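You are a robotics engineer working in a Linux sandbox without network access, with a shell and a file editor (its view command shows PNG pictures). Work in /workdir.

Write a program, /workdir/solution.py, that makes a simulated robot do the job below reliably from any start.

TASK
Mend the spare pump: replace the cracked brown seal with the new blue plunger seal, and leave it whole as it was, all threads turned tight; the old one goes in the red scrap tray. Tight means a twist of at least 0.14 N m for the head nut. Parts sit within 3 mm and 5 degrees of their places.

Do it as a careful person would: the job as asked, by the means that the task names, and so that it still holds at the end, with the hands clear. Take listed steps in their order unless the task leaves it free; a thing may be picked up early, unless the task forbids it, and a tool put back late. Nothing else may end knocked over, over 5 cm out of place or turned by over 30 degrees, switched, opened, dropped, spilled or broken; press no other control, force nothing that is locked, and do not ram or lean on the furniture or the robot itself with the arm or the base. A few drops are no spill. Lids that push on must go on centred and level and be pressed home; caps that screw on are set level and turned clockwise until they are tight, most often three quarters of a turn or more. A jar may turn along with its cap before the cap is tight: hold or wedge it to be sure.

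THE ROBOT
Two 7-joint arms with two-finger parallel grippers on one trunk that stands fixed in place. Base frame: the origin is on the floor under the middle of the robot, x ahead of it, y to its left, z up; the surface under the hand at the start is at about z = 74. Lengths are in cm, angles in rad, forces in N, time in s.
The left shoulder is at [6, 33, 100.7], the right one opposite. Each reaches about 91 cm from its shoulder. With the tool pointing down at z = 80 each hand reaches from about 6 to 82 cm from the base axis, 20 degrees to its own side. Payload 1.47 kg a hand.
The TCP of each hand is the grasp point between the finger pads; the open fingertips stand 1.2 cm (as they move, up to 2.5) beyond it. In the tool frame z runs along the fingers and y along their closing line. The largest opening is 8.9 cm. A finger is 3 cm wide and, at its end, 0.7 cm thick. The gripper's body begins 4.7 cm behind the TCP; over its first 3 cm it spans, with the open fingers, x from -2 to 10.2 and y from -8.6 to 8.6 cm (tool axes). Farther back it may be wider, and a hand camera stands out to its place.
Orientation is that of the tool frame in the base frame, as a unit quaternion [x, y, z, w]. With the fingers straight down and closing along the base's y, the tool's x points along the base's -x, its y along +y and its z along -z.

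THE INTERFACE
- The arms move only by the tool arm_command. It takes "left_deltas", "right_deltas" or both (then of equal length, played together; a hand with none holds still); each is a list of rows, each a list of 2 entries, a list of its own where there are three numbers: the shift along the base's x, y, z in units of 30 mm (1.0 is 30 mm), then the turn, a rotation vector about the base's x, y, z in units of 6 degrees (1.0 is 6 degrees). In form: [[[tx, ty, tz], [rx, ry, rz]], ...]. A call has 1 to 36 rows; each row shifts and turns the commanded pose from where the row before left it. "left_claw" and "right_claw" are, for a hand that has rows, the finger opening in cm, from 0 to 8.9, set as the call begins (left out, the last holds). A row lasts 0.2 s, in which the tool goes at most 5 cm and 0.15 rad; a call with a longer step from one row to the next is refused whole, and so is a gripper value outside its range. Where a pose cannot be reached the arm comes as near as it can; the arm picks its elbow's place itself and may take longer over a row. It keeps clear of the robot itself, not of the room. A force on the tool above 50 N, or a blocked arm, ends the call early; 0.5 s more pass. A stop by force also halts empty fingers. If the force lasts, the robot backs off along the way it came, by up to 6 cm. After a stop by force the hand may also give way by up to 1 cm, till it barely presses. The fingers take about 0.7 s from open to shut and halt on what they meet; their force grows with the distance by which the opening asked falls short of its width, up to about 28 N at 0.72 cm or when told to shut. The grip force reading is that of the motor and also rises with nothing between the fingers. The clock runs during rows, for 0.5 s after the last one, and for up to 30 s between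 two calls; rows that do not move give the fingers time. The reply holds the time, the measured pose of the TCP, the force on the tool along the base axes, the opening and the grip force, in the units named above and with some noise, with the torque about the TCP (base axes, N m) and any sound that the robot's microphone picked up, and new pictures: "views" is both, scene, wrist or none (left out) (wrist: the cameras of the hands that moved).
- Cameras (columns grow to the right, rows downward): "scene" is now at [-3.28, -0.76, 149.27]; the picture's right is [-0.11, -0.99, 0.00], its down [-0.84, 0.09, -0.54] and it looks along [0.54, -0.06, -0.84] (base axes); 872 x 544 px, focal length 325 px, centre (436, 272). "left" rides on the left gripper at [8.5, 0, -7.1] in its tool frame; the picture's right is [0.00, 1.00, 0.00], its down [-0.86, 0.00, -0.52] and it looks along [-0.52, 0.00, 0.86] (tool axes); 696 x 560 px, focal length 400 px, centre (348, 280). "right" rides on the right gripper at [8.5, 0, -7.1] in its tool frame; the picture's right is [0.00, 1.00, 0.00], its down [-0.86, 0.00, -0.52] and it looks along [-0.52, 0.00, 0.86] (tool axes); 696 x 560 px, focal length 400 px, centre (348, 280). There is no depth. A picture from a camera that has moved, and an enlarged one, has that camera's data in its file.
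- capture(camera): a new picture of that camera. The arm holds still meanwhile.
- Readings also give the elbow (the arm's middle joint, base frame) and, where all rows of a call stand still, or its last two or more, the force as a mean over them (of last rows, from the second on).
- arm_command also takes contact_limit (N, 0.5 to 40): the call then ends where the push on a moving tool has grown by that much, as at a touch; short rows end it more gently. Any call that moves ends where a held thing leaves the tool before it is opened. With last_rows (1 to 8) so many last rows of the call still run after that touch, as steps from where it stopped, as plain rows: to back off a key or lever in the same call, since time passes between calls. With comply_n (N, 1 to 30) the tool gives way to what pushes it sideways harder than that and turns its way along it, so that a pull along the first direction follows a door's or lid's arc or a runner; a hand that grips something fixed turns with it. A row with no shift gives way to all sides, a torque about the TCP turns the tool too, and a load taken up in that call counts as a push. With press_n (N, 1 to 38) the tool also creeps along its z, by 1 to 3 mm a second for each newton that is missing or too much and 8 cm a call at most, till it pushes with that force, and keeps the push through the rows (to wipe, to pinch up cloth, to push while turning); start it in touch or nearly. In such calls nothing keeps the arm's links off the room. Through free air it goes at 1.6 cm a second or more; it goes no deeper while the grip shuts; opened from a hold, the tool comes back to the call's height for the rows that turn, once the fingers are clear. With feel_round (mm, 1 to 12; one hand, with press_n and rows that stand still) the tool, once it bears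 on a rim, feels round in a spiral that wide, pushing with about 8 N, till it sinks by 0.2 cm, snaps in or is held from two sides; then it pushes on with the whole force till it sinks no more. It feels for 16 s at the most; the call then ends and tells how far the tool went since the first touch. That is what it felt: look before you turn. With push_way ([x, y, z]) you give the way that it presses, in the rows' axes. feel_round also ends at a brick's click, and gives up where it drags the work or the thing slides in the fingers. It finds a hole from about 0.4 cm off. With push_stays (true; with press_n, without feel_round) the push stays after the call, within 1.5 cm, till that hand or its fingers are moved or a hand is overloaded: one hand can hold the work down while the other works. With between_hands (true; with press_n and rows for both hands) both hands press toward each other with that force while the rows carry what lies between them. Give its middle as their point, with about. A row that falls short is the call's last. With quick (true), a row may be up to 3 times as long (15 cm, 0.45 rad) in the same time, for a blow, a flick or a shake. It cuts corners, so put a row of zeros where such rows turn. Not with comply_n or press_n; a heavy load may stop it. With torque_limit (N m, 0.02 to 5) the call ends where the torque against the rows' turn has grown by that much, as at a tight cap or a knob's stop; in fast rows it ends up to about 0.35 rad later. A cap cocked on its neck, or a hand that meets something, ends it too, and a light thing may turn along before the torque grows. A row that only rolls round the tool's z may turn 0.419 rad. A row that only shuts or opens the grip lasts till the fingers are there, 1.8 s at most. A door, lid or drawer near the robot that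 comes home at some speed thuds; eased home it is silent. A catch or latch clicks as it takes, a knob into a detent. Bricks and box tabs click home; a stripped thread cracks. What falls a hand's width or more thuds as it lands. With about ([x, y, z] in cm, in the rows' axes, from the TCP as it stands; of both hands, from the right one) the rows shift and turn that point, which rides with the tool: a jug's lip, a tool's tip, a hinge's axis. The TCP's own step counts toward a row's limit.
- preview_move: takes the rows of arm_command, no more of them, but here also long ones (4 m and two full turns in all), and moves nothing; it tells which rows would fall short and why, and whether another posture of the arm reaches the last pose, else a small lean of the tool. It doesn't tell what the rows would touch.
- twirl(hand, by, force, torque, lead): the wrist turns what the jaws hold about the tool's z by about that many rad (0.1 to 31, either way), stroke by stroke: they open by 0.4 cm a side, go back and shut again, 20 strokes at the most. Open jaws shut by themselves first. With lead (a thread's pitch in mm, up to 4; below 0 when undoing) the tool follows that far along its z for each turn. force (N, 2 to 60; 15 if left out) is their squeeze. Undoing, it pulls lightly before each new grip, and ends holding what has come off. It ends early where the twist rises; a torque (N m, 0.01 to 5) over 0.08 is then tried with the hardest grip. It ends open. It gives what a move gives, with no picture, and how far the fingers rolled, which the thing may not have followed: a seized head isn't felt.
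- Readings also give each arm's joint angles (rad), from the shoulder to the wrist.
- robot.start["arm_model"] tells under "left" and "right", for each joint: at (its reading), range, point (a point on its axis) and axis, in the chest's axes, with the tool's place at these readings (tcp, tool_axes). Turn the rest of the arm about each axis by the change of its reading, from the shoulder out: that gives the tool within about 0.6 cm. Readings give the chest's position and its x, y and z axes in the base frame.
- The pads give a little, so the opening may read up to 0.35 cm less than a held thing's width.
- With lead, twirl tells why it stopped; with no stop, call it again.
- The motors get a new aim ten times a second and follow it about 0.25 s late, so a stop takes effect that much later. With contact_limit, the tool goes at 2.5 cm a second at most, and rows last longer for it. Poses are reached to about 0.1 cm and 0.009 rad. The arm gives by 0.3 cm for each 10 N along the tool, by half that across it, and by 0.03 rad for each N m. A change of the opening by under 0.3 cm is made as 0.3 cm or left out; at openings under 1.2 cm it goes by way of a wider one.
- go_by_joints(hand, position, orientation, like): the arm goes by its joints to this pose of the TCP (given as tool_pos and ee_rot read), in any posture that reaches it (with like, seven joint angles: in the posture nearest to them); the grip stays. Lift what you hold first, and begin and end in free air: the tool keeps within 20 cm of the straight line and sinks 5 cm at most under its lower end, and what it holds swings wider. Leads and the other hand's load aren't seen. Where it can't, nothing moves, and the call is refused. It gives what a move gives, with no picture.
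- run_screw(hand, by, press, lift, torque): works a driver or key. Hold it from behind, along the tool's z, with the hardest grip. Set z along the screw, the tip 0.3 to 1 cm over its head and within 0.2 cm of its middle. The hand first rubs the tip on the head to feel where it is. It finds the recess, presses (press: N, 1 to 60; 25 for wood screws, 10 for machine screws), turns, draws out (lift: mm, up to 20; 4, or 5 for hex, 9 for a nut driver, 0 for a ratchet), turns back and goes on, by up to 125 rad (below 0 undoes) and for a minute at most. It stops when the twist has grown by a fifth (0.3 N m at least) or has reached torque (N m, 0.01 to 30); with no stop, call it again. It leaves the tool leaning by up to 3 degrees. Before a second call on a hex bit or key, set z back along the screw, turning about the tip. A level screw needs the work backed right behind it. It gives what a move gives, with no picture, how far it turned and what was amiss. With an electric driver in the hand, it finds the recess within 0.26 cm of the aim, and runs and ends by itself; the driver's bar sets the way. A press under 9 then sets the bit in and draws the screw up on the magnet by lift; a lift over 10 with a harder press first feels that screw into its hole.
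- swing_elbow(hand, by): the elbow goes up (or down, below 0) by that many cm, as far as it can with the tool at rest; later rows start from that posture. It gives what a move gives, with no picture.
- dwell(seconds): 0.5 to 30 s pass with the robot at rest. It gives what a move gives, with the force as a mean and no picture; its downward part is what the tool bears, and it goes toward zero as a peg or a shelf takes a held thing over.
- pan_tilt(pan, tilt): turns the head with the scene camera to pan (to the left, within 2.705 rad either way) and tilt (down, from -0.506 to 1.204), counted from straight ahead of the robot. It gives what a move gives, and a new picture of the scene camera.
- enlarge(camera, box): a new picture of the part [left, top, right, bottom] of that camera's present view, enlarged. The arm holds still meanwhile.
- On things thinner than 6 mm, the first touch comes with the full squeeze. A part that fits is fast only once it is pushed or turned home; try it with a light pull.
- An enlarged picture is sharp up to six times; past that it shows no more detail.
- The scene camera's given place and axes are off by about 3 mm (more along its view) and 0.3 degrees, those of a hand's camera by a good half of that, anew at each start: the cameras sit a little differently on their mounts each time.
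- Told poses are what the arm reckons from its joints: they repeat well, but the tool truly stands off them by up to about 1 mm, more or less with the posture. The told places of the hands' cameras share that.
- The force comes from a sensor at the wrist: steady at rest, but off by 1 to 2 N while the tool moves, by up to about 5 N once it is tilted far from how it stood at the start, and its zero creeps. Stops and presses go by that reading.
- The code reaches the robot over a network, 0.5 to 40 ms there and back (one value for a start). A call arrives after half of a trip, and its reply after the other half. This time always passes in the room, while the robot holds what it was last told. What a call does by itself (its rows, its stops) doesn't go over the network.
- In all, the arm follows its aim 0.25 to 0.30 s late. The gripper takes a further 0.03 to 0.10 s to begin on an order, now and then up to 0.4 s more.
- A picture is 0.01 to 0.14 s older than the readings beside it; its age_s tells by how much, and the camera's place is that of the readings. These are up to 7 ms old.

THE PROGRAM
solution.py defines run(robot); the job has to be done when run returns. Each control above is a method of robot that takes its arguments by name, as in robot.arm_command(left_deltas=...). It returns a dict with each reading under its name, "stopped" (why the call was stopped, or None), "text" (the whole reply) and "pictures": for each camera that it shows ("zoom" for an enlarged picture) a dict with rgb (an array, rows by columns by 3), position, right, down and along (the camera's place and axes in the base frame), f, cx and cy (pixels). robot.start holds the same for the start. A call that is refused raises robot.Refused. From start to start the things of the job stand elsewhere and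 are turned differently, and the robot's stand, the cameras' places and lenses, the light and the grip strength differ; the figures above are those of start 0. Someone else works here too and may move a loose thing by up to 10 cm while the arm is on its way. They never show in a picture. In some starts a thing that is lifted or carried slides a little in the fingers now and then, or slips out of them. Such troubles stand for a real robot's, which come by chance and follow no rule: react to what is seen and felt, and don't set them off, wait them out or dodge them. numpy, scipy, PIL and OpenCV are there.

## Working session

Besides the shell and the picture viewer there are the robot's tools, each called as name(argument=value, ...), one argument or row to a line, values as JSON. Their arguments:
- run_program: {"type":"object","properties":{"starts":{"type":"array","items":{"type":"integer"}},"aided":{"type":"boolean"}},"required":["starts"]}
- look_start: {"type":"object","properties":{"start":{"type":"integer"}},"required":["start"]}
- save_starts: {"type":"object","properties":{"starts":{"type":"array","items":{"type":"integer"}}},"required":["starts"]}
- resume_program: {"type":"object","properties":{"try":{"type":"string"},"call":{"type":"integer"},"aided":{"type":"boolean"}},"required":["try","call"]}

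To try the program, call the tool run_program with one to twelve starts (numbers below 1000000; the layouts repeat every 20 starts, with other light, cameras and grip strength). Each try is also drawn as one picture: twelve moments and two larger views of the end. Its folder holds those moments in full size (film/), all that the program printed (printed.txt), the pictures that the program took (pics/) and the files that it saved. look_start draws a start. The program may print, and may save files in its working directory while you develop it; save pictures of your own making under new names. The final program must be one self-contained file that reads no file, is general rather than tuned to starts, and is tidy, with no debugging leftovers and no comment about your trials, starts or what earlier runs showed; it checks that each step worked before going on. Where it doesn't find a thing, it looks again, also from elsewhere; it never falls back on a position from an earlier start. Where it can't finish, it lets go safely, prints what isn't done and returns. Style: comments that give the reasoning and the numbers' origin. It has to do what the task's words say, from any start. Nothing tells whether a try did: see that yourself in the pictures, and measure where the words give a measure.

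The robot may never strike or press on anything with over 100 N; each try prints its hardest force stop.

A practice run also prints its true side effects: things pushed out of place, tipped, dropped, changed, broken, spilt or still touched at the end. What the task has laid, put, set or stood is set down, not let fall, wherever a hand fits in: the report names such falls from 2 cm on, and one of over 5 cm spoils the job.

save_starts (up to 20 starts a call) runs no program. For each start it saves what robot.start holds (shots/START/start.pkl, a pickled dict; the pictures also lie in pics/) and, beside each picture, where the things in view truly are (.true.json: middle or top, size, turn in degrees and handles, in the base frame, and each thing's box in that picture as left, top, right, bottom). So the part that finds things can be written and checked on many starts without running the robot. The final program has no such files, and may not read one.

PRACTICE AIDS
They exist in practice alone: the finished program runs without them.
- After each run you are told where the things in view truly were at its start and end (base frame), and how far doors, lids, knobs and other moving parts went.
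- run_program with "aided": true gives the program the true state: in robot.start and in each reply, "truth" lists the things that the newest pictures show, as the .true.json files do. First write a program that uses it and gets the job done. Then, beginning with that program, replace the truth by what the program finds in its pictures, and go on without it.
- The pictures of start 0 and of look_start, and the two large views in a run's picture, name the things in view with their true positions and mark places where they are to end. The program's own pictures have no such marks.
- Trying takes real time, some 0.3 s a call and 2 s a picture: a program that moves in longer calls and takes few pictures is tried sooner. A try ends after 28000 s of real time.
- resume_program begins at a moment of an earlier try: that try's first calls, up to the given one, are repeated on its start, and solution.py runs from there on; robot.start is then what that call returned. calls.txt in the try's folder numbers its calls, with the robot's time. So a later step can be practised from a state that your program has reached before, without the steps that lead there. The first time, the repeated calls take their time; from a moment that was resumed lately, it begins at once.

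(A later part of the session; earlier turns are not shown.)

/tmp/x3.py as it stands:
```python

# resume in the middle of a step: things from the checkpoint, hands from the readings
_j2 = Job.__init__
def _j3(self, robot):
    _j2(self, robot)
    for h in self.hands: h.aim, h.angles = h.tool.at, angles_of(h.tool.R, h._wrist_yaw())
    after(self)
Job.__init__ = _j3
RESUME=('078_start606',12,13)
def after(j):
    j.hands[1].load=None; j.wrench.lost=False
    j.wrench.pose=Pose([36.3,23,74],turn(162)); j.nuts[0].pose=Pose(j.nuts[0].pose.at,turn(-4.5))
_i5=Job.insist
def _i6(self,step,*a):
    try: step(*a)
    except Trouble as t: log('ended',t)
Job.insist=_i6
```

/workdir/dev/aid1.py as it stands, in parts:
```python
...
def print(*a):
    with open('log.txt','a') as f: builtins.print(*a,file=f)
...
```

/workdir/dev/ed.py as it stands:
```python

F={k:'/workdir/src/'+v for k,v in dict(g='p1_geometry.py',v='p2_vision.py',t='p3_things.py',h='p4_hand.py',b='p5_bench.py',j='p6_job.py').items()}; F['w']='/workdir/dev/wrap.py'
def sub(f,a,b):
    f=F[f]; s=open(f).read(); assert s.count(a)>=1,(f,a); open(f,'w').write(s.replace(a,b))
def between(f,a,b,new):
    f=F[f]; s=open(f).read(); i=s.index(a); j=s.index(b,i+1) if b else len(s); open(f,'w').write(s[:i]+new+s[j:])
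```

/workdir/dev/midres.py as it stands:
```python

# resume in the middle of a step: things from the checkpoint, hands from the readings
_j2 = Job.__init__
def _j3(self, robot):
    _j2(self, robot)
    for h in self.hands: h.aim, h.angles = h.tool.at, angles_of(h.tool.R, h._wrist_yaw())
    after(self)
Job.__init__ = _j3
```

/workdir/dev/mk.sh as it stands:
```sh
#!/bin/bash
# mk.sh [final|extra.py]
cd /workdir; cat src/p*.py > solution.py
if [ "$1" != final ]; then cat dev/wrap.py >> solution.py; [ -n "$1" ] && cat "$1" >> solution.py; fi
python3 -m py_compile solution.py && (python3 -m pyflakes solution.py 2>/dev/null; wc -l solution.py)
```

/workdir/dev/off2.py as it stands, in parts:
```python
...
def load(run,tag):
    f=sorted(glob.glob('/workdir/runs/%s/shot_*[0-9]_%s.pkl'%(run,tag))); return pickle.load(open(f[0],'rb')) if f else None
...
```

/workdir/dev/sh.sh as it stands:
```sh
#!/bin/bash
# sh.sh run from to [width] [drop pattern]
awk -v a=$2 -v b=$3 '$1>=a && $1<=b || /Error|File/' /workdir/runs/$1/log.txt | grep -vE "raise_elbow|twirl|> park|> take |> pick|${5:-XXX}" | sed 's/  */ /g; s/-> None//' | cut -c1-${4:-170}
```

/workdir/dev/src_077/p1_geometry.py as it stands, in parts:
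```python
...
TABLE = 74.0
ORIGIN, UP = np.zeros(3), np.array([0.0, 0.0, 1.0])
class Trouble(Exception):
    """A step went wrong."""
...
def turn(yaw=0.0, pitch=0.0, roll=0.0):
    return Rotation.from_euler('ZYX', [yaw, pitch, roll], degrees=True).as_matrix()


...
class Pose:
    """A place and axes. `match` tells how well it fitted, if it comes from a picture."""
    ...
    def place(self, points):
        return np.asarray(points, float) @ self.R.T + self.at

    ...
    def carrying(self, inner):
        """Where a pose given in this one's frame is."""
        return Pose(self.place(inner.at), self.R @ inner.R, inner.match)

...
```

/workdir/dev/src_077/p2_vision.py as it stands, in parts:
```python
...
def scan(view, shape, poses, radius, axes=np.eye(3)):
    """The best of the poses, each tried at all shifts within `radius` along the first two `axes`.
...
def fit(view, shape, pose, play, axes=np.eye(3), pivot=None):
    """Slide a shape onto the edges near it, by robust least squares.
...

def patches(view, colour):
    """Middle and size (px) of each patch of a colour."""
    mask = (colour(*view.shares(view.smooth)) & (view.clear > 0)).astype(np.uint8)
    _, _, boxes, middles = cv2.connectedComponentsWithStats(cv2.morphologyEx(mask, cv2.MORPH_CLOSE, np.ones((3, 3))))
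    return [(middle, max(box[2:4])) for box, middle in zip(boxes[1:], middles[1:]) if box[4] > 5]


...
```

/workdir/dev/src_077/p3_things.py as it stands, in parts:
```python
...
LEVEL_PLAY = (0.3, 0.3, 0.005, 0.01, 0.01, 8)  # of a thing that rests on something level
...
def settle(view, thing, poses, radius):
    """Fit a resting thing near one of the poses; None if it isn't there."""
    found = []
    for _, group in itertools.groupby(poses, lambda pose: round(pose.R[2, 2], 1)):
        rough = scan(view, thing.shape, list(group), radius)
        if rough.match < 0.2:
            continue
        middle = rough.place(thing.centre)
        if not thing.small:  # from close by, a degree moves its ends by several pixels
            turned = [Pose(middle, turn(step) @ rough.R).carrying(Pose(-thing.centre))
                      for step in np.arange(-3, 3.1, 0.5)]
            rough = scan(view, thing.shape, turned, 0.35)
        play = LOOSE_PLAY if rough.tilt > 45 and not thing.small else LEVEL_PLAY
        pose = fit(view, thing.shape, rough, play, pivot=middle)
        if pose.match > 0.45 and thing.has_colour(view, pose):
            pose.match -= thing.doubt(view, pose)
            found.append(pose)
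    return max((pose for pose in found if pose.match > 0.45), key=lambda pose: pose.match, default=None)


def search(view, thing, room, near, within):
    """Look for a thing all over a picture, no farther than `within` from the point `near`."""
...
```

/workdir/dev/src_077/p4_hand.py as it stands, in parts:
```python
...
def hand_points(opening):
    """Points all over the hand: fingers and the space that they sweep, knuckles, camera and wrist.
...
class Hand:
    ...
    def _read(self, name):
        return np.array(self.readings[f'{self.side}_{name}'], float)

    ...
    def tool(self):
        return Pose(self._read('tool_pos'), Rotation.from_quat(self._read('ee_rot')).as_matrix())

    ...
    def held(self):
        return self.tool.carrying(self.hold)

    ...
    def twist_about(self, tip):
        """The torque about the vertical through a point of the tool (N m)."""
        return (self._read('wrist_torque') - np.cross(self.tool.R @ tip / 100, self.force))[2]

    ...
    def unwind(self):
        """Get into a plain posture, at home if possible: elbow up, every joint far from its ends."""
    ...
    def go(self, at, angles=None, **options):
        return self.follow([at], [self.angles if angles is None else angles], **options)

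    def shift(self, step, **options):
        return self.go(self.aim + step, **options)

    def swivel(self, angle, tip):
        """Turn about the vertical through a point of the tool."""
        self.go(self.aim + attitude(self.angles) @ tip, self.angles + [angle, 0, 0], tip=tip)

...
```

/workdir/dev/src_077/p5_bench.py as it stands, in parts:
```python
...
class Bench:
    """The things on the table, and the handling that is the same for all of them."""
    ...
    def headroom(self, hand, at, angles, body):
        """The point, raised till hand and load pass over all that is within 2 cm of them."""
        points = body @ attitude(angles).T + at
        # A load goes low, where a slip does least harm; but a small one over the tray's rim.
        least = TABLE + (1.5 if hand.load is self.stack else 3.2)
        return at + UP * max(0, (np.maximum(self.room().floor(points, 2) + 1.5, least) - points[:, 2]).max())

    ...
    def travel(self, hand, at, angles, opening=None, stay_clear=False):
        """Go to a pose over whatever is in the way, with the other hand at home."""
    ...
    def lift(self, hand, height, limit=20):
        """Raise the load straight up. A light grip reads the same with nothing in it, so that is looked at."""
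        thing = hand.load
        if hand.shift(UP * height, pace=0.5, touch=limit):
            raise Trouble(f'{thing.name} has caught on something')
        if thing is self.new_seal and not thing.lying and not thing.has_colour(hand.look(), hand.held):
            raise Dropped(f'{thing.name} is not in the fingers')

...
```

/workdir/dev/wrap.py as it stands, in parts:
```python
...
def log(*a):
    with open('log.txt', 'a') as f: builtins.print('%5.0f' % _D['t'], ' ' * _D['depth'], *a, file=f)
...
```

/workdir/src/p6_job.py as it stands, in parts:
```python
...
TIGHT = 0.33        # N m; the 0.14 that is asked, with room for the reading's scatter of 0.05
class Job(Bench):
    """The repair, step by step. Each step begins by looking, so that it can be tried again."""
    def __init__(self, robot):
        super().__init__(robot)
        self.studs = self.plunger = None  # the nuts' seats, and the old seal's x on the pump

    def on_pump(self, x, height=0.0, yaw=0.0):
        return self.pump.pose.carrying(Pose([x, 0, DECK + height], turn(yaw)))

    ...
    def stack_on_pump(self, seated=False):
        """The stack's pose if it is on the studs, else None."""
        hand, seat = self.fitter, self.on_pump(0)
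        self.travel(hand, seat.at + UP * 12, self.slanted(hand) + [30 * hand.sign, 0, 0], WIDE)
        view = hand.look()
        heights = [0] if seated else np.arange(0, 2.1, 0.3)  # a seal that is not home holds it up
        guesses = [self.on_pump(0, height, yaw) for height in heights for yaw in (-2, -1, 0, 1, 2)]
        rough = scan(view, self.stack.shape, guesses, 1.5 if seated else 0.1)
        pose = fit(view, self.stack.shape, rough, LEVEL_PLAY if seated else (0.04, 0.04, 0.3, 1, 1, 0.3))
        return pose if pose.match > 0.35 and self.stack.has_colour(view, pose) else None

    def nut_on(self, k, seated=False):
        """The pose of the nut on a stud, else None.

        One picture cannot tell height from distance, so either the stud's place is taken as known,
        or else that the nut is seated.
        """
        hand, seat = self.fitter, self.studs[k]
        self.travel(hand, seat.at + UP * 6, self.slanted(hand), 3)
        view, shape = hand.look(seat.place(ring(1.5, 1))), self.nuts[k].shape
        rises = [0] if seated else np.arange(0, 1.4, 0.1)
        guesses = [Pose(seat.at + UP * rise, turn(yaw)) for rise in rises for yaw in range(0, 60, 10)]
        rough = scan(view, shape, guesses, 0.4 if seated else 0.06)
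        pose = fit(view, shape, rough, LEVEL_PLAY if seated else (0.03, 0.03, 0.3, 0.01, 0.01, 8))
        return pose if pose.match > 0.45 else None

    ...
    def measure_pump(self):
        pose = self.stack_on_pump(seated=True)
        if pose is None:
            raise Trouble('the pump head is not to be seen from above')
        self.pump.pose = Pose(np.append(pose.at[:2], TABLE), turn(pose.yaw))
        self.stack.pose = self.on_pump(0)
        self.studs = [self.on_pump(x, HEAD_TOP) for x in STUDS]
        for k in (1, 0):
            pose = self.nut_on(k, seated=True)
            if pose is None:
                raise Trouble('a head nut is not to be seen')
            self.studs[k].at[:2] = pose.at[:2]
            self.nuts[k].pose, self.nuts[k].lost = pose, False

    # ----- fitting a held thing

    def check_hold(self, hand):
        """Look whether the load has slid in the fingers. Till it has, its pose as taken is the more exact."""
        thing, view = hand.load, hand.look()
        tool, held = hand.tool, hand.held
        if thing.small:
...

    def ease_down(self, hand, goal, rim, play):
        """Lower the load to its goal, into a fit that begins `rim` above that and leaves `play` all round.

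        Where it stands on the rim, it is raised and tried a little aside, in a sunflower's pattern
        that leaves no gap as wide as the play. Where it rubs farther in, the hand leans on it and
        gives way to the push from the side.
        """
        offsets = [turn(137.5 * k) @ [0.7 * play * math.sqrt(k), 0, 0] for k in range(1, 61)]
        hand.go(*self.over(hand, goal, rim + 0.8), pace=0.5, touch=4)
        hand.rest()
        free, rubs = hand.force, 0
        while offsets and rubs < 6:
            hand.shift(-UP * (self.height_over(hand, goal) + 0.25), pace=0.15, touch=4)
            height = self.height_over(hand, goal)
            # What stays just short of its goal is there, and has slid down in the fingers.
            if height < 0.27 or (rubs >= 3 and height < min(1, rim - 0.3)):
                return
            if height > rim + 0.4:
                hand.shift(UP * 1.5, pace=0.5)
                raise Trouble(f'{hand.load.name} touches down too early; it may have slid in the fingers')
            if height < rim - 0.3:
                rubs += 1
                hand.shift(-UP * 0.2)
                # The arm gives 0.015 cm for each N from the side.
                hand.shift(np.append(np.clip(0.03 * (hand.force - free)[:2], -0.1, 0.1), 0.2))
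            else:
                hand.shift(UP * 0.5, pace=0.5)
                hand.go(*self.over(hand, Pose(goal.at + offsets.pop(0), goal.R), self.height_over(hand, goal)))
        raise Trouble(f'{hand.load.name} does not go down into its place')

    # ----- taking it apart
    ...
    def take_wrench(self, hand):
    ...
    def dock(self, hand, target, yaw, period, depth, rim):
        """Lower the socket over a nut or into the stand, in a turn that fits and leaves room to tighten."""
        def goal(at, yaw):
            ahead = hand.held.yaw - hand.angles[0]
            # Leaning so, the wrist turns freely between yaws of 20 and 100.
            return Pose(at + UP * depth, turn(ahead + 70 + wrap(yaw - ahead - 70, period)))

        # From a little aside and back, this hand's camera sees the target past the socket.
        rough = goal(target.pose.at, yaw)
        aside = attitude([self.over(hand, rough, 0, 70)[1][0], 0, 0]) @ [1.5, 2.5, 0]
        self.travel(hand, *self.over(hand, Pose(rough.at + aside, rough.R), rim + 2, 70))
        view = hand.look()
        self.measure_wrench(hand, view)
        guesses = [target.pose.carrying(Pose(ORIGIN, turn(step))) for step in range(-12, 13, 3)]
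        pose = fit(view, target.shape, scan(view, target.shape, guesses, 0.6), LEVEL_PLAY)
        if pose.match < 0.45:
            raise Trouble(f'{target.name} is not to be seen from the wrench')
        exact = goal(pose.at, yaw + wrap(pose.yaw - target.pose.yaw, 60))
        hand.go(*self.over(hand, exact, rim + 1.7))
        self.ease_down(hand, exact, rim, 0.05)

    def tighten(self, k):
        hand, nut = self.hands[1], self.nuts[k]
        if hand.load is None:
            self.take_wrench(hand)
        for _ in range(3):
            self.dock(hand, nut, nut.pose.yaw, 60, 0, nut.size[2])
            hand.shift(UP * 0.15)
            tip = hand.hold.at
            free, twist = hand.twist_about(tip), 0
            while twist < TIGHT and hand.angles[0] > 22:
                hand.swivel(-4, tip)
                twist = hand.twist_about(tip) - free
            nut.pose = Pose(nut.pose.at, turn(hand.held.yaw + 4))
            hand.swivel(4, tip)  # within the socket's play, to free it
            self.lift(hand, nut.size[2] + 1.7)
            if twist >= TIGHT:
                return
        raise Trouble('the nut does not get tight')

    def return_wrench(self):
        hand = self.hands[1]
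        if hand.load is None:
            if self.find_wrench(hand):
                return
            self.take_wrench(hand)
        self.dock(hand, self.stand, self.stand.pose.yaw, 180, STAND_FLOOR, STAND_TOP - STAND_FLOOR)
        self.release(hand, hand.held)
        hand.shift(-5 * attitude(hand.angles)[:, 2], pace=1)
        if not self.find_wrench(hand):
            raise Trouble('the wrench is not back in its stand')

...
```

View /tmp/a.png

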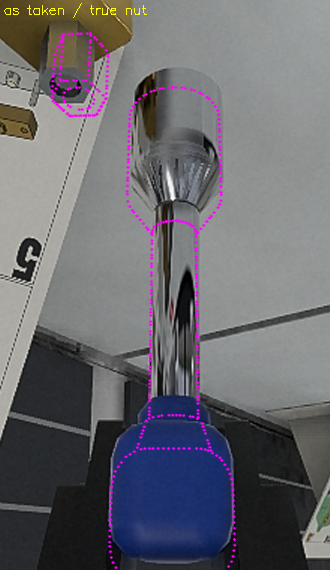

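```bash
cd /workdir && grep -E "ease_down R|measure_wrench|shut_on R" runs/078_start606/log.txt | cut -c1-110; cat dev/midres.py > /tmp/x8.py; cat >> /tmp/x8.py <<'E'
RESUME=('078_start606',11,12)
def after(j):
    j.hands[1].load=None; j.wrench.pose=Pose([36.3,23,74],turn(162))
def _probe(self,step,*a):
    h=self.hands[1]
    for k in range(2):
        for an in ([170.,40,0],[200.,0,0]):
            an=np.array(an); self.travel(h,np.array([33.,-5,80]),an,0); h.go(np.array([33.,-5,75]),pace=.15,touch=3)
            z=h.tool.place(hand_points(0))[:,2].min(); print(k,an,'lowest point %.2f'%z,h._read('joint angles').round(1)); h.shift(UP*6)
        h.unwind()
Job.insist=_probe
E
dev/mk.sh /tmp/x8.py; sed -n 262,270p runs/077_start606/calls.txt | tr '\n' ';'
```

```text
  471   shut_on R brown [51.55  2.82 82.35] 2.15 -> None hold P[-0.02  0.    2.8 ] y-148.4 t0.3 m0.50 open 2.1
  986    shut_on R wrench [ 52.03 -28.13  83.78] 1.60 -> None hold P[ 5.98 -0.    8.27] y-180.0 t40.2 m0.00 op
  994    measure_wrench R v30 -> None hold P[ 5.97 -0.08  8.32] y-179.8 t40.3 m0.84 open 1.59
  996    > ease_down R P[51.52 -0.95 87.  ] y79.6 t0.0 m0.00 1.60 0.05
 1024    measure_wrench R v31 -> None hold P[ 5.89 -0.07  8.42] y-179.6 t39.6 m0.79 open 1.59
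 1026    > ease_down R P[51.6  10.34 87.  ] y75.0 t0.0 m0.00 1.60 0.05
 1062    measure_wrench R v32 -> None hold P[5.84 0.03 8.46] y179.5 t39.2 m0.80 open 1.59
 1064    > ease_down R P[ 51.99 -28.19  74.34] y90.1 t0.0 m0.00 2.40 0.05
1952 solution.py
262 967.1 s enlarge;263 967.5 s preview_move;264 971.7 s arm_command;265 972.9 s arm_command;266 973.1 s preview_move;267 977.3 s arm_command;268 978.4 s dwell;269 978.4 s capture;270 980.8 s arm_command;
```

resume_program(
  try="077_start606",
  call=340,
)

```text
start 606: the program ran to its end; ended at 1130 s after 37 calls; force stops 0; side effects: none; picture: runs/080_start606/film.png
truly, at the start (base frame, cm): blue plunger seal middle [40.1, -15.2, 74.5], turned 161.0 degrees; seal case middle [51.5, 5.0, 83.4], turned -90.0 degrees; brass pump head middle [51.5, 5.0, 86.2], turned -90.0 degrees; head nut middle [51.5, 10.6, 87.8], turned -90.0 degrees; head nut middle [51.5, -0.6, 87.8], turned -90.0 degrees; red scrap tray top [36.0, -31.0, 74.4], turned -90.0 degrees; tee socket wrench middle [52.0, -28.0, 79.5], turned -90.0 degrees; red scrap tray middle [36.0, -31.0, 75.3], turned -90.0 degrees
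truly, at the end (base frame, cm): seal case middle [51.5, 5.0, 83.4], turned -90.0 degrees; brass pump head middle [51.5, 5.0, 86.2], turned -90.0 degrees; head nut middle [51.5, 10.6, 87.8], turned -123.0 degrees; head nut middle [51.5, -0.6, 87.8], turned -174.0 degrees; cracked brown seal middle [36.1, -31.0, 74.9], turned -117.0 degrees; red scrap tray top [36.0, -31.0, 74.4], turned -90.0 degrees; tee socket wrench middle [36.1, 23.0, 79.1], turned -19.0 degrees; red scrap tray middle [36.0, -31.0, 75.3], turned -90.0 degrees
0 [170.  40.   0.] lowest point 73.85 [-0.3  0.7  0.9  2.1 -0.1  1.1  0.9]
0 [200.   0.   0.] lowest point 74.03 [-0.2  0.3  1.   2.5 -0.5  0.5  0.8]
1 [170.  40.   0.] lowest point 73.68 [-1.6 -0.9  2.   2.   1.1  1.7  0. ]
1 [200.   0.   0.] lowest point 73.90 [-0.9 -0.9  1.8  2.4  1.2  0.9 -0.4]
The pump is mended.
```

resume_program(
  try="077_start606",
  call=12,
)

```text
start 606: the program ran to its end; ended at 89 s after 39 calls; force stops 0; side effects: none; picture: runs/081_start606/film.png
truly, at the start (base frame, cm): blue plunger seal middle [40.1, -15.2, 74.5], turned 161.0 degrees; seal case middle [51.5, 5.0, 83.4], turned -90.0 degrees; brass pump head middle [51.5, 5.0, 86.2], turned -90.0 degrees; head nut middle [51.5, 10.6, 87.8], turned -90.0 degrees; head nut middle [51.5, -0.6, 87.8], turned -90.0 degrees; red scrap tray top [36.0, -31.0, 74.4], turned -90.0 degrees; tee socket wrench middle [52.0, -28.0, 79.5], turned -90.0 degrees; red scrap tray middle [36.0, -31.0, 75.3], turned -90.0 degrees
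truly, at the end (base frame, cm): blue plunger seal middle [40.1, -15.2, 74.5], turned 161.0 degrees; seal case middle [51.5, 5.0, 83.4], turned -90.0 degrees; brass pump head middle [51.5, 5.0, 86.2], turned -90.0 degrees; head nut middle [51.5, 10.6, 87.8], turned -90.0 degrees; head nut middle [51.5, -0.6, 87.8], turned -90.0 degrees; red scrap tray top [36.0, -31.0, 74.4], turned -90.0 degrees; red scrap tray middle [36.0, -31.0, 75.3], turned -90.0 degrees; tee socket wrench middle [52.0, -28.0, 79.5], turned -90.0 degrees
0 [170.  40.   0.] lowest point 73.67 [-1.6 -0.9  2.   2.   1.1  1.7  0. ]
0 [200.   0.   0.] lowest point 73.89 [-0.9 -0.9  1.8  2.4  1.2  0.9 -0.4]
1 [170.  40.   0.] lowest point 73.67 [-1.6 -0.9  2.   2.   1.1  1.7  0. ]
1 [200.   0.   0.] lowest point 73.89 [-0.9 -0.9  1.8  2.4  1.2  0.9 -0.4]
The pump is mended.
```

```bash
cd /workdir; cat > /tmp/t8.py <<'E'
import re,glob,numpy as np,collections
H=collections.defaultdict(list)
for f in sorted(glob.glob('/workdir/runs/0[47][0-9]_start*/log.txt')):
    if '079' in f: continue
    for m in re.finditer(r'ease_down (\w) P\[.*\] y\S+ t\S+ m\S+ (\S+) \S+\n((?:.* \. \w to.*\n)*)',open(f).read()):
        rim=float(m[2]); L=[l for l in m[3].split('\n') if 'TOUCH' in l]
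        g=lambda l,k:float(re.search(k+r' \[(.*?)\]',l)[1].split()[2])
        hs=[g(l,'is')-g(l,'to')-.25 for l in L]; hs=[h for h in hs if h>.27]
        if hs: H[rim].append(hs[0]-rim); H[(rim,'all')]+= [h-rim for h in hs]
B=[-9,-1,-.6,-.45,-.3,-.2,-.1,0,.1,.2,.3,.4,9]; print(B)
for k,v in H.items(): print(k,np.histogram(v,B)[0])
E
python3 /tmp/t8.py; cat > solution.py <<'E'
def run(robot):
    s = robot.start
    print(s['right_contact_force'], s['right_wrist_torque'], s['right_tool_pos'], s['right_ee_rot'])
    for k in range(6):
        r = robot.arm_command(right_deltas=[[[0, 0, 0.1], [0, 0, 0]]] * 2, contact_limit=20)
        print(r['stopped'], r['right_contact_force'], r['right_wrist_torque'], r['right_tool_pos'], r['right_opening'])
        if r['stopped']: break
E
```

```text
[-9, -1, -0.6, -0.45, -0.3, -0.2, -0.1, 0, 0.1, 0.2, 0.3, 0.4, 9]
6.5 [10  0  0  0  0  0  1  1  0  0  0  0]
(6.5, 'all') [17  0  0  0  0  0  1  1  0  0  0  0]
2.4 [ 0  0  3 18  0  3 33 14  1  1  0  0]
(2.4, 'all') [  5   0  18 108   1  25 137  39  26  47   8   0]
1.6 [ 0  1  7  0  3 22 15  1  0  0  0  0]
(1.6, 'all') [ 1  9 37  3  4 88 20  1  0  0  0  0]
0.55 [0 0 0 0 0 0 0 1 3 0 0 0]
(0.55, 'all') [0 0 0 0 0 0 0 1 3 0 0 0]
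```

resume_program(
  try="077_start606",
  call=327,
)

```text
start 606: the program ran to its end; ended at 1059 s after 6 calls; force stops 0; side effects: pump wrench is still touched; picture: runs/082_start606/film.png
truly, at the start (base frame, cm): blue plunger seal middle [40.1, -15.2, 74.5], turned 161.0 degrees; seal case middle [51.5, 5.0, 83.4], turned -90.0 degrees; brass pump head middle [51.5, 5.0, 86.2], turned -90.0 degrees; head nut middle [51.5, 10.6, 87.8], turned -90.0 degrees; head nut middle [51.5, -0.6, 87.8], turned -90.0 degrees; red scrap tray top [36.0, -31.0, 74.4], turned -90.0 degrees; tee socket wrench middle [52.0, -28.0, 79.5], turned -90.0 degrees; red scrap tray middle [36.0, -31.0, 75.3], turned -90.0 degrees
truly, at the end (base frame, cm): seal case middle [51.5, 5.0, 83.4], turned -90.0 degrees; brass pump head middle [51.5, 5.0, 86.2], turned -90.0 degrees; head nut middle [51.5, 10.6, 87.8], turned -122.0 degrees; head nut middle [51.5, -0.6, 87.8], turned -174.0 degrees; cracked brown seal middle [36.1, -31.0, 74.9], turned -117.0 degrees; red scrap tray top [36.0, -31.0, 74.4], turned -90.0 degrees; tee socket wrench middle [51.7, 10.7, 95.0], turned -126.0 degrees; pump leaflet middle [73.1, 3.3, 87.3], turned -74.0 degrees
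[1.6, 2.8, -2.1] [0.3, 0.09, 0.15] [51.1, 9.75, 97.29] [-0.429, 0.838, 0.156, 0.299]
None [2.5, 2.7, -6.8] [0.11, 0.05, 0.18] [51.06, 9.66, 97.46] 1.59
None [3.0, 3.1, -13.8] [0.05, 0.07, 0.26] [51.04, 9.63, 97.51] 1.59
None [6.6, 6.2, -21.0] [-0.07, 0.13, 0.34] [51.05, 9.58, 97.54] 1.59
None [6.4, 5.2, -24.1] [-0.12, 0.15, 0.44] [50.97, 9.5, 97.8] 1.59
None [4.9, 3.5, -24.9] [-0.2, 0.18, 0.33] [50.95, 9.4, 98.3] 1.59
None [1.0, 0.2, -1.9] [0.07, 0.06, 0.06] [51.1, 9.68, 101.01] 1.59
```

```bash
cd /workdir && python3 - <<'E'
exec(open('dev/ed.py').read())
# 603: long things, lengthwise
sub('v','''def patches(view, colour):''','''def fit_long(view, shape, pose, play, pivot=None):
    """Only its short ends place a long thing lengthwise, and a fit feels them from no more than 2 mm off."""
    starts = [pose.carrying(Pose([x, 0, 0])) for x in (0, -0.35, 0.35, -0.7, 0.7)]
    return max((fit(view, shape, start, play, pivot=pivot) for start in starts), key=lambda pose: pose.match)


def patches(view, colour):''')
sub('t','pose = fit(view, thing.shape, rough, play, pivot=middle)','pose = (fit if thing.small else fit_long)(view, thing.shape, rough, play, pivot=middle)')
between('j','        rough = scan(view, self.stack.shape, guesses, 1.5 if seated','        return pose if pose.match > 0.35 and self.stack','''        if seated:
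            pose = fit_long(view, self.stack.shape, scan(view, self.stack.shape, guesses, 1.5), LEVEL_PLAY)
        else:
            pose = fit(view, self.stack.shape, scan(view, self.stack.shape, guesses, 0.1), (0.04, 0.04, 0.3, 1, 1, 0.3))
''')
sub('j','guesses, 0.4 if seated else 0.06)','guesses, 0.7 if seated else 0.06)')
sub('j','''        self.stack.pose = self.on_pump(0)
        self.studs =''','''        self.studs =''')
sub('j','''            self.nuts[k].pose, self.nuts[k].lost = pose, False

''','''            self.nuts[k].pose, self.nuts[k].lost = pose, False
        # The enlarged nuts are the surer marks, but are seen in another posture, which costs a millimetre.
        between = (self.studs[0].at + self.studs[1].at)[:2] / 2
        if norm(between - self.pump.pose.at[:2]) > 0.2:
            self.pump.pose.at[:2] = between
        self.stack.pose = self.on_pump(0)

''')
# 607: sagging wrench
sub('b','''        # A load goes low, where a slip does least harm; but a small one over the tray's rim.
        least = TABLE + (1.5 if hand.load is self.stack else 3.2)
''','''        # A load goes low, where a slip does least harm; but a small one over the tray's rim, and
        # the wrench higher by the 3 cm that it can sag between the pads without falling out.
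        least = TABLE + {self.stack: 1.5, self.wrench: 6.2}.get(hand.load, 3.2)
''')
# 606
sub('j','def ease_down(self, hand, goal, rim, play):','def ease_down(self, hand, goal, rim, play, sight=None):')
sub('j','''        gives way to the push from the side.
''','''        gives way to the push from the side. `sight` is the line along which the goal was seen.
''')
sub('j','''        raise Trouble(f'{hand.load.name} does not go down into its place')
''','''        if sight is None or abs(height - rim) > 0.6:
            raise Trouble(f'{hand.load.name} does not go down into its place')
        # A stretched arm can stand some millimetres higher or lower than it reads, and then the goal
        # is that much farther or nearer on its sight line. The touch has told by how much.
        hand.shift(UP, pace=0.5)
        self.ease_down(hand, Pose(goal.at + sight * (height - rim) / sight[2], goal.R), rim, play)
''')
sub('j','self.ease_down(hand, exact, rim, 0.05)','self.ease_down(hand, exact, rim, 0.05, pose.at + UP * rim - view.camera.at)')
between('j','    def tighten(self, k):','    def return_wrench(self):','''    def tighten(self, k):
        hand, nut = self.hands[1], self.nuts[k]
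        for _ in range(3):
            if nut not in self.tight:
                if hand.load is None:
                    self.take_wrench(hand)
                self.stroke(hand, nut)
        if nut not in self.tight:
            raise Trouble('the nut does not get tight')

    def stroke(self, hand, nut):
        """Turn a nut till it is tight or the wrist is at its end, and lift the socket off."""
        self.dock(hand, nut, nut.pose.yaw, 60, 0, nut.size[2])
        hand.shift(UP * 0.15)
        tip = hand.hold.at
        free = hand.twist_about(tip)
        while nut not in self.tight and hand.angles[0] > 22:
            hand.swivel(-4, tip)
            if hand.twist_about(tip) - free >= TIGHT:
                self.tight.add(nut)
        nut.pose = Pose(nut.pose.at, turn(hand.held.yaw + 4))
        # Back within the socket's play: with 0.1 N m left on it, it takes 25 N to pull it off.
        for angle in (4, 1.5, 1.5):
            hand.swivel(angle, tip)
            if hand.twist_about(tip) - free < 0.05:
                break
        self.lift(hand, nut.size[2] + 1.7, 35)

''')
sub('j','''        self.studs = self.plunger = None  # the nuts' seats, and the old seal's x on the pump
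''','''        self.studs = self.plunger = None  # the nuts' seats, and the old seal's x on the pump
        self.tight = set()  # the nuts that have borne the twist
''')
E
cat dev/midres.py > /tmp/x3.py; cat >> /tmp/x3.py <<'E'
RESUME=('078_start606',12)
def after(j):
    j.hands[1].load=None; j.wrench.lost=False
    j.wrench.pose=Pose([36.3,23,74],turn(162)); j.nuts[0].pose=Pose(j.nuts[0].pose.at,turn(-4.5))
Bench.can_take_wrench=lambda self,pose,margin=1: True if margin==1 else _c0(self,pose,margin)
E
sed -i 's/^RESUME=/_c0=Bench.can_take_wrench\nRESUME=/' /tmp/x3.py; dev/mk.sh /tmp/x3.py; python3 dev/unused.py | grep -v "unused arg"
```

```text
1975 solution.py
unused def __getattr__
long [(1884, 184), (1897, 146), (1900, 215), (1913, 200), (1919, 123), (1920, 159), (1927, 143), (1928, 137), (1930, 189), (1943, 221), (1950, 199), (1951, 210)]
blank3 []
```

resume_program(
  try="077_start606",
  call=340,
)

```text
start 606: the program ran to its end; ended at 1257 s after 142 calls; force stops 0; side effects: none; picture: runs/083_start606/film.png
truly, at the start (base frame, cm): blue plunger seal middle [40.1, -15.2, 74.5], turned 161.0 degrees; seal case middle [51.5, 5.0, 83.4], turned -90.0 degrees; brass pump head middle [51.5, 5.0, 86.2], turned -90.0 degrees; head nut middle [51.5, 10.6, 87.8], turned -90.0 degrees; head nut middle [51.5, -0.6, 87.8], turned -90.0 degrees; red scrap tray top [36.0, -31.0, 74.4], turned -90.0 degrees; tee socket wrench middle [52.0, -28.0, 79.5], turned -90.0 degrees; red scrap tray middle [36.0, -31.0, 75.3], turned -90.0 degrees
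truly, at the end (base frame, cm): seal case middle [51.5, 5.0, 83.4], turned -90.0 degrees; brass pump head middle [51.5, 5.0, 86.2], turned -90.0 degrees; head nut middle [51.5, 10.6, 87.8], turned -123.0 degrees; head nut middle [51.5, -0.6, 87.8], turned -174.0 degrees; cracked brown seal middle [36.1, -31.0, 74.9], turned -117.0 degrees; red scrap tray top [36.0, -31.0, 74.4], turned -90.0 degrees; red scrap tray middle [36.0, -31.0, 75.3], turned -90.0 degrees; tee socket wrench middle [52.0, -28.0, 79.5], turned -90.0 degrees
The pump is mended.
```

```bash
cd /workdir && dev/sh.sh 083_start606 1110 1700 135 | head -48
```

```text
 1110 . R to [36.72 22.8 87.94] is [36.68 22.81 87.99] [161.4 40.1 0.1] F [ 1.4 -0.6 -1.5] tw 0.00 
 1110 > dock R nut -4.50 60 0 1.60
 1117 measure_wrench R v4  hold P[6.5 0.07 8.35] y179.8 t41.0 m0.81 open 1.59
 1119 > ease_down R P[51.51 10.05 87. ] y57.5 t0.0 m0.00 1.60 0.05 [ 9.67 9. -11.94]
 1120 . R to [51.21 9.55 99.97] is [51.22 9.56 99.92] [57.6 41. -0.4] F [ 1.6 0.4 -1.8] tw 0.12 
 1124 . R to [51.21 9.55 97.33] is [51.2 9.46 98.78] [57.6 41. -0.5] F [ 1.5 -0.2 -0.8] tw 0.15 TOUCH
 1128 . R to [51.19 9.49 97.31] is [51.2 9.44 98.78] [57.7 41.1 -0.5] F [ 1.5 -0.2 -0.4] tw 0.15 TOUCH
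 1131 . R to [51.18 9.45 97.31] is [51.2 9.42 98.78] [57.8 41.1 -0.6] F [ 1.3 0.2 -0.5] tw 0.11 TOUCH
 1135 . R to [51.15 9.42 97.32] is [51.12 9.4 98.81] [57.7 41.1 -0.5] F [ 1.3 -0.3 0.2] tw 0.13 TOUCH
 1139 . R to [51.14 9.39 97.32] is [51.13 9.43 98.81] [57.6 41. -0.5] F [ 1.7 -0.1 0.1] tw 0.15 TOUCH
 1142 . R to [51.11 9.38 97.32] is [51.04 9.39 98.8 ] [57.6 41. -0.4] F [ 1.4 -0.1 0. ] tw 0.13 TOUCH
 1146 > ease_down R P[51.8 10.32 86.63] y57.5 t0.0 m0.00 1.60 0.05
 1147 . R to [51.51 9.82 99.6 ] is [51.52 9.82 99.56] [57.6 41. -0.3] F [ 1.4 -0.1 -1.9] tw 0.12 
 1153 . R to [51.51 9.82 96.98] is [51.46 9.88 97.23] [57.5 41. -0.3] F [ 1. 0.2 -0.9] tw 0.12 TOUCH
 1155 . R to [51.78 10.34 86.72] is [51.76 10.37 86.73] [53.6 41. -0.3] F [ 0.2 1.9 -3.6] tw 0.12 
 1156 . R to [51.78 10.34 86.73] is [51.8 10.45 86.74] [50.8 41. -0.3] F [ 2.2 3.4 -3.6] tw 0.53 
 1158 . R to [51.77 10.52 86.73] is [51.79 10.43 86.83] [53.6 41.1 -0.3] F [ 1. 2. -1.7] tw 0.10 
 1160 . R to [ 51.46 9.88 100.61] is [ 51.49 9.8 100.66] [53.6 41.1 -0.3] F [ 1.5 0.4 -1.7] tw 0.08 
 1160 == step 13 call 365
 1160 > return_wrench
 1160 > dock R stand 89.88 180 0.35 2.40
 1168 measure_wrench R v5  hold P[6.59 0.07 8.26] y179.6 t41.9 m0.74 open 1.59
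 1170 > ease_down R P[ 51.96 -28.22 74.34] y89.9 t0.0 m0.00 2.40 0.05 [ 2.59 13.26 -12.66]
 1171 . R to [ 51.97 -28.83 88.1 ] is [ 51.94 -28.87 88.12] [89.9 41.9 -0.4] F [ 1.4 -0.4 -1.6] tw 0.14 
 1174 . R to [ 51.97 -28.83 84.6 ] is [ 51.96 -28.82 87.22] [89.9 41.9 -0.4] F [ 1.2 0. -0.6] tw 0.13 TOUCH
 1179 . R to [ 51.94 -28.8 84.66] is [ 51.95 -28.8 87.22] [89.9 41.9 -0.4] F [ 1. -0.2 -0.4] tw 0.12 TOUCH
 1183 . R to [ 51.97 -28.88 84.65] is [ 51.95 -28.91 87.23] [89.8 41.9 -0.2] F [ 1.6 -0.1 -0.8] tw 0.18 TOUCH
 1188 . R to [ 52.01 -28.78 84.67] is [ 52.06 -28.77 87.22] [89.8 41.9 -0.2] F [ 1.2 -0.5 -0.5] tw 0.12 TOUCH
 1192 . R to [ 51.9 -28.84 84.67] is [ 51.85 -28.87 87.22] [89.9 41.9 -0.4] F [ 1.6 -0.5 -0.2] tw 0.15 TOUCH
 1196 . R to [ 52.04 -28.87 84.68] is [ 52.06 -28.83 87.22] [89.9 41.9 -0.4] F [ 1.7 -0.5 -0.8] tw 0.17 TOUCH
 1200 . R to [ 51.95 -28.76 84.65] is [ 52. -28.75 87.22] [89.9 41.9 -0.4] F [ 1.5 -0.3 -0.8] tw 0.14 TOUCH
 1204 . R to [ 51.94 -28.91 84.67] is [ 51.89 -28.88 87.2 ] [89.8 41.9 -0.2] F [ 1.4 -0.3 -1. ] tw 0.14 TOUCH
 1209 . R to [ 52.07 -28.79 84.66] is [ 52.07 -28.76 87.22] [89.8 41.9 -0.2] F [ 1.3 -0.4 -0.6] tw 0.13 TOUCH
 1213 . R to [ 51.87 -28.8 84.69] is [ 51.86 -28.83 87.18] [89.9 41.9 -0.4] F [ 1.1 -0.4 -0.5] tw 0.12 TOUCH
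 1217 . R to [ 52.02 -28.92 84.57] is [ 52.08 -28.95 87.21] [89.9 41.9 -0.4] F [ 1.7 -0.4 -0.5] tw 0.16 TOUCH
 1222 . R to [ 52.01 -28.72 84.66] is [ 51.96 -28.71 87.21] [89.9 41.9 -0.4] F [ 1.2 -0.6 0. ] tw 0.13 TOUCH
 1226 . R to [ 51.87 -28.89 84.65] is [ 51.85 -28.9 87.21] [89.8 41.9 -0.2] F [ 1.3 -0.2 -0.2] tw 0.11 TOUCH
 1230 . R to [ 52.09 -28.86 84.6 ] is [ 52.1 -28.84 87.19] [89.8 41.9 -0.2] F [ 1.7 -0.1 -0.6] tw 0.16 TOUCH
 1237 . R to [ 51.91 -28.72 84.6 ] is [ 51.92 -28.7 85.62] [89.9 41.9 -0.4] F [ 0.8 -0.9 -0.3] tw 0.10 TOUCH
 1241 . R to [ 51.87 -28.7 84.64] is [ 51.94 -28.69 84.82] [90. 42. -0.4] F [1. 0. 1.9] tw 0.12 
 1251 find_wrench R -> True P[ 51.98 -28.19 74. ] y89.9 t0.0 m0.97 P[ 51.98 -28.19 74.35] y89.6 t0.1 m0.00
 1256 END cpu 11
```

```bash
cd /workdir && ls && ls dev && wc -l src/*.py && cat dev/mk.sh
```

```text
__pycache__
dev
pics
runs
shots
solution.py
src
start0
aid1.py
cal1.py
core.py
dims.py
drop.py
e1.py
e10.py
e11.py
e12.py
e13.py
e14.py
e15.py
e16.py
e2.py
e3.py
e4.py
e5.py
e6.py
e7.py
e8.py
e9.py
ed.py
fk.py
lg.sh
lib0.py
lib5.py
midres.py
mk.sh
mont.py
ng.py
ng2.py
nutdoubt.py
nutset.py
off.py
off2.py
pecks.py
sc.py
sh.sh
shapes.py
sm.py
solution_045.py
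solution_077.py
src_045
src_059
src_073
src_077
sum.sh
t3.py
unused.py
vis.py
wd.sh
wg.py
wg2.py
wm.py
wrap.py
x606.py
  172 src/p1_geometry.py
  167 src/p2_vision.py
  342 src/p3_things.py
  247 src/p4_hand.py
  400 src/p5_bench.py
  522 src/p6_job.py
 1850 total
#!/bin/bash
# mk.sh [final|extra.py]
cd /workdir; cat src/p*.py > solution.py
if [ "$1" != final ]; then cat dev/wrap.py >> solution.py; [ -n "$1" ] && cat "$1" >> solution.py; fi
python3 -m py_compile solution.py && (python3 -m pyflakes solution.py 2>/dev/null; wc -l solution.py)
```

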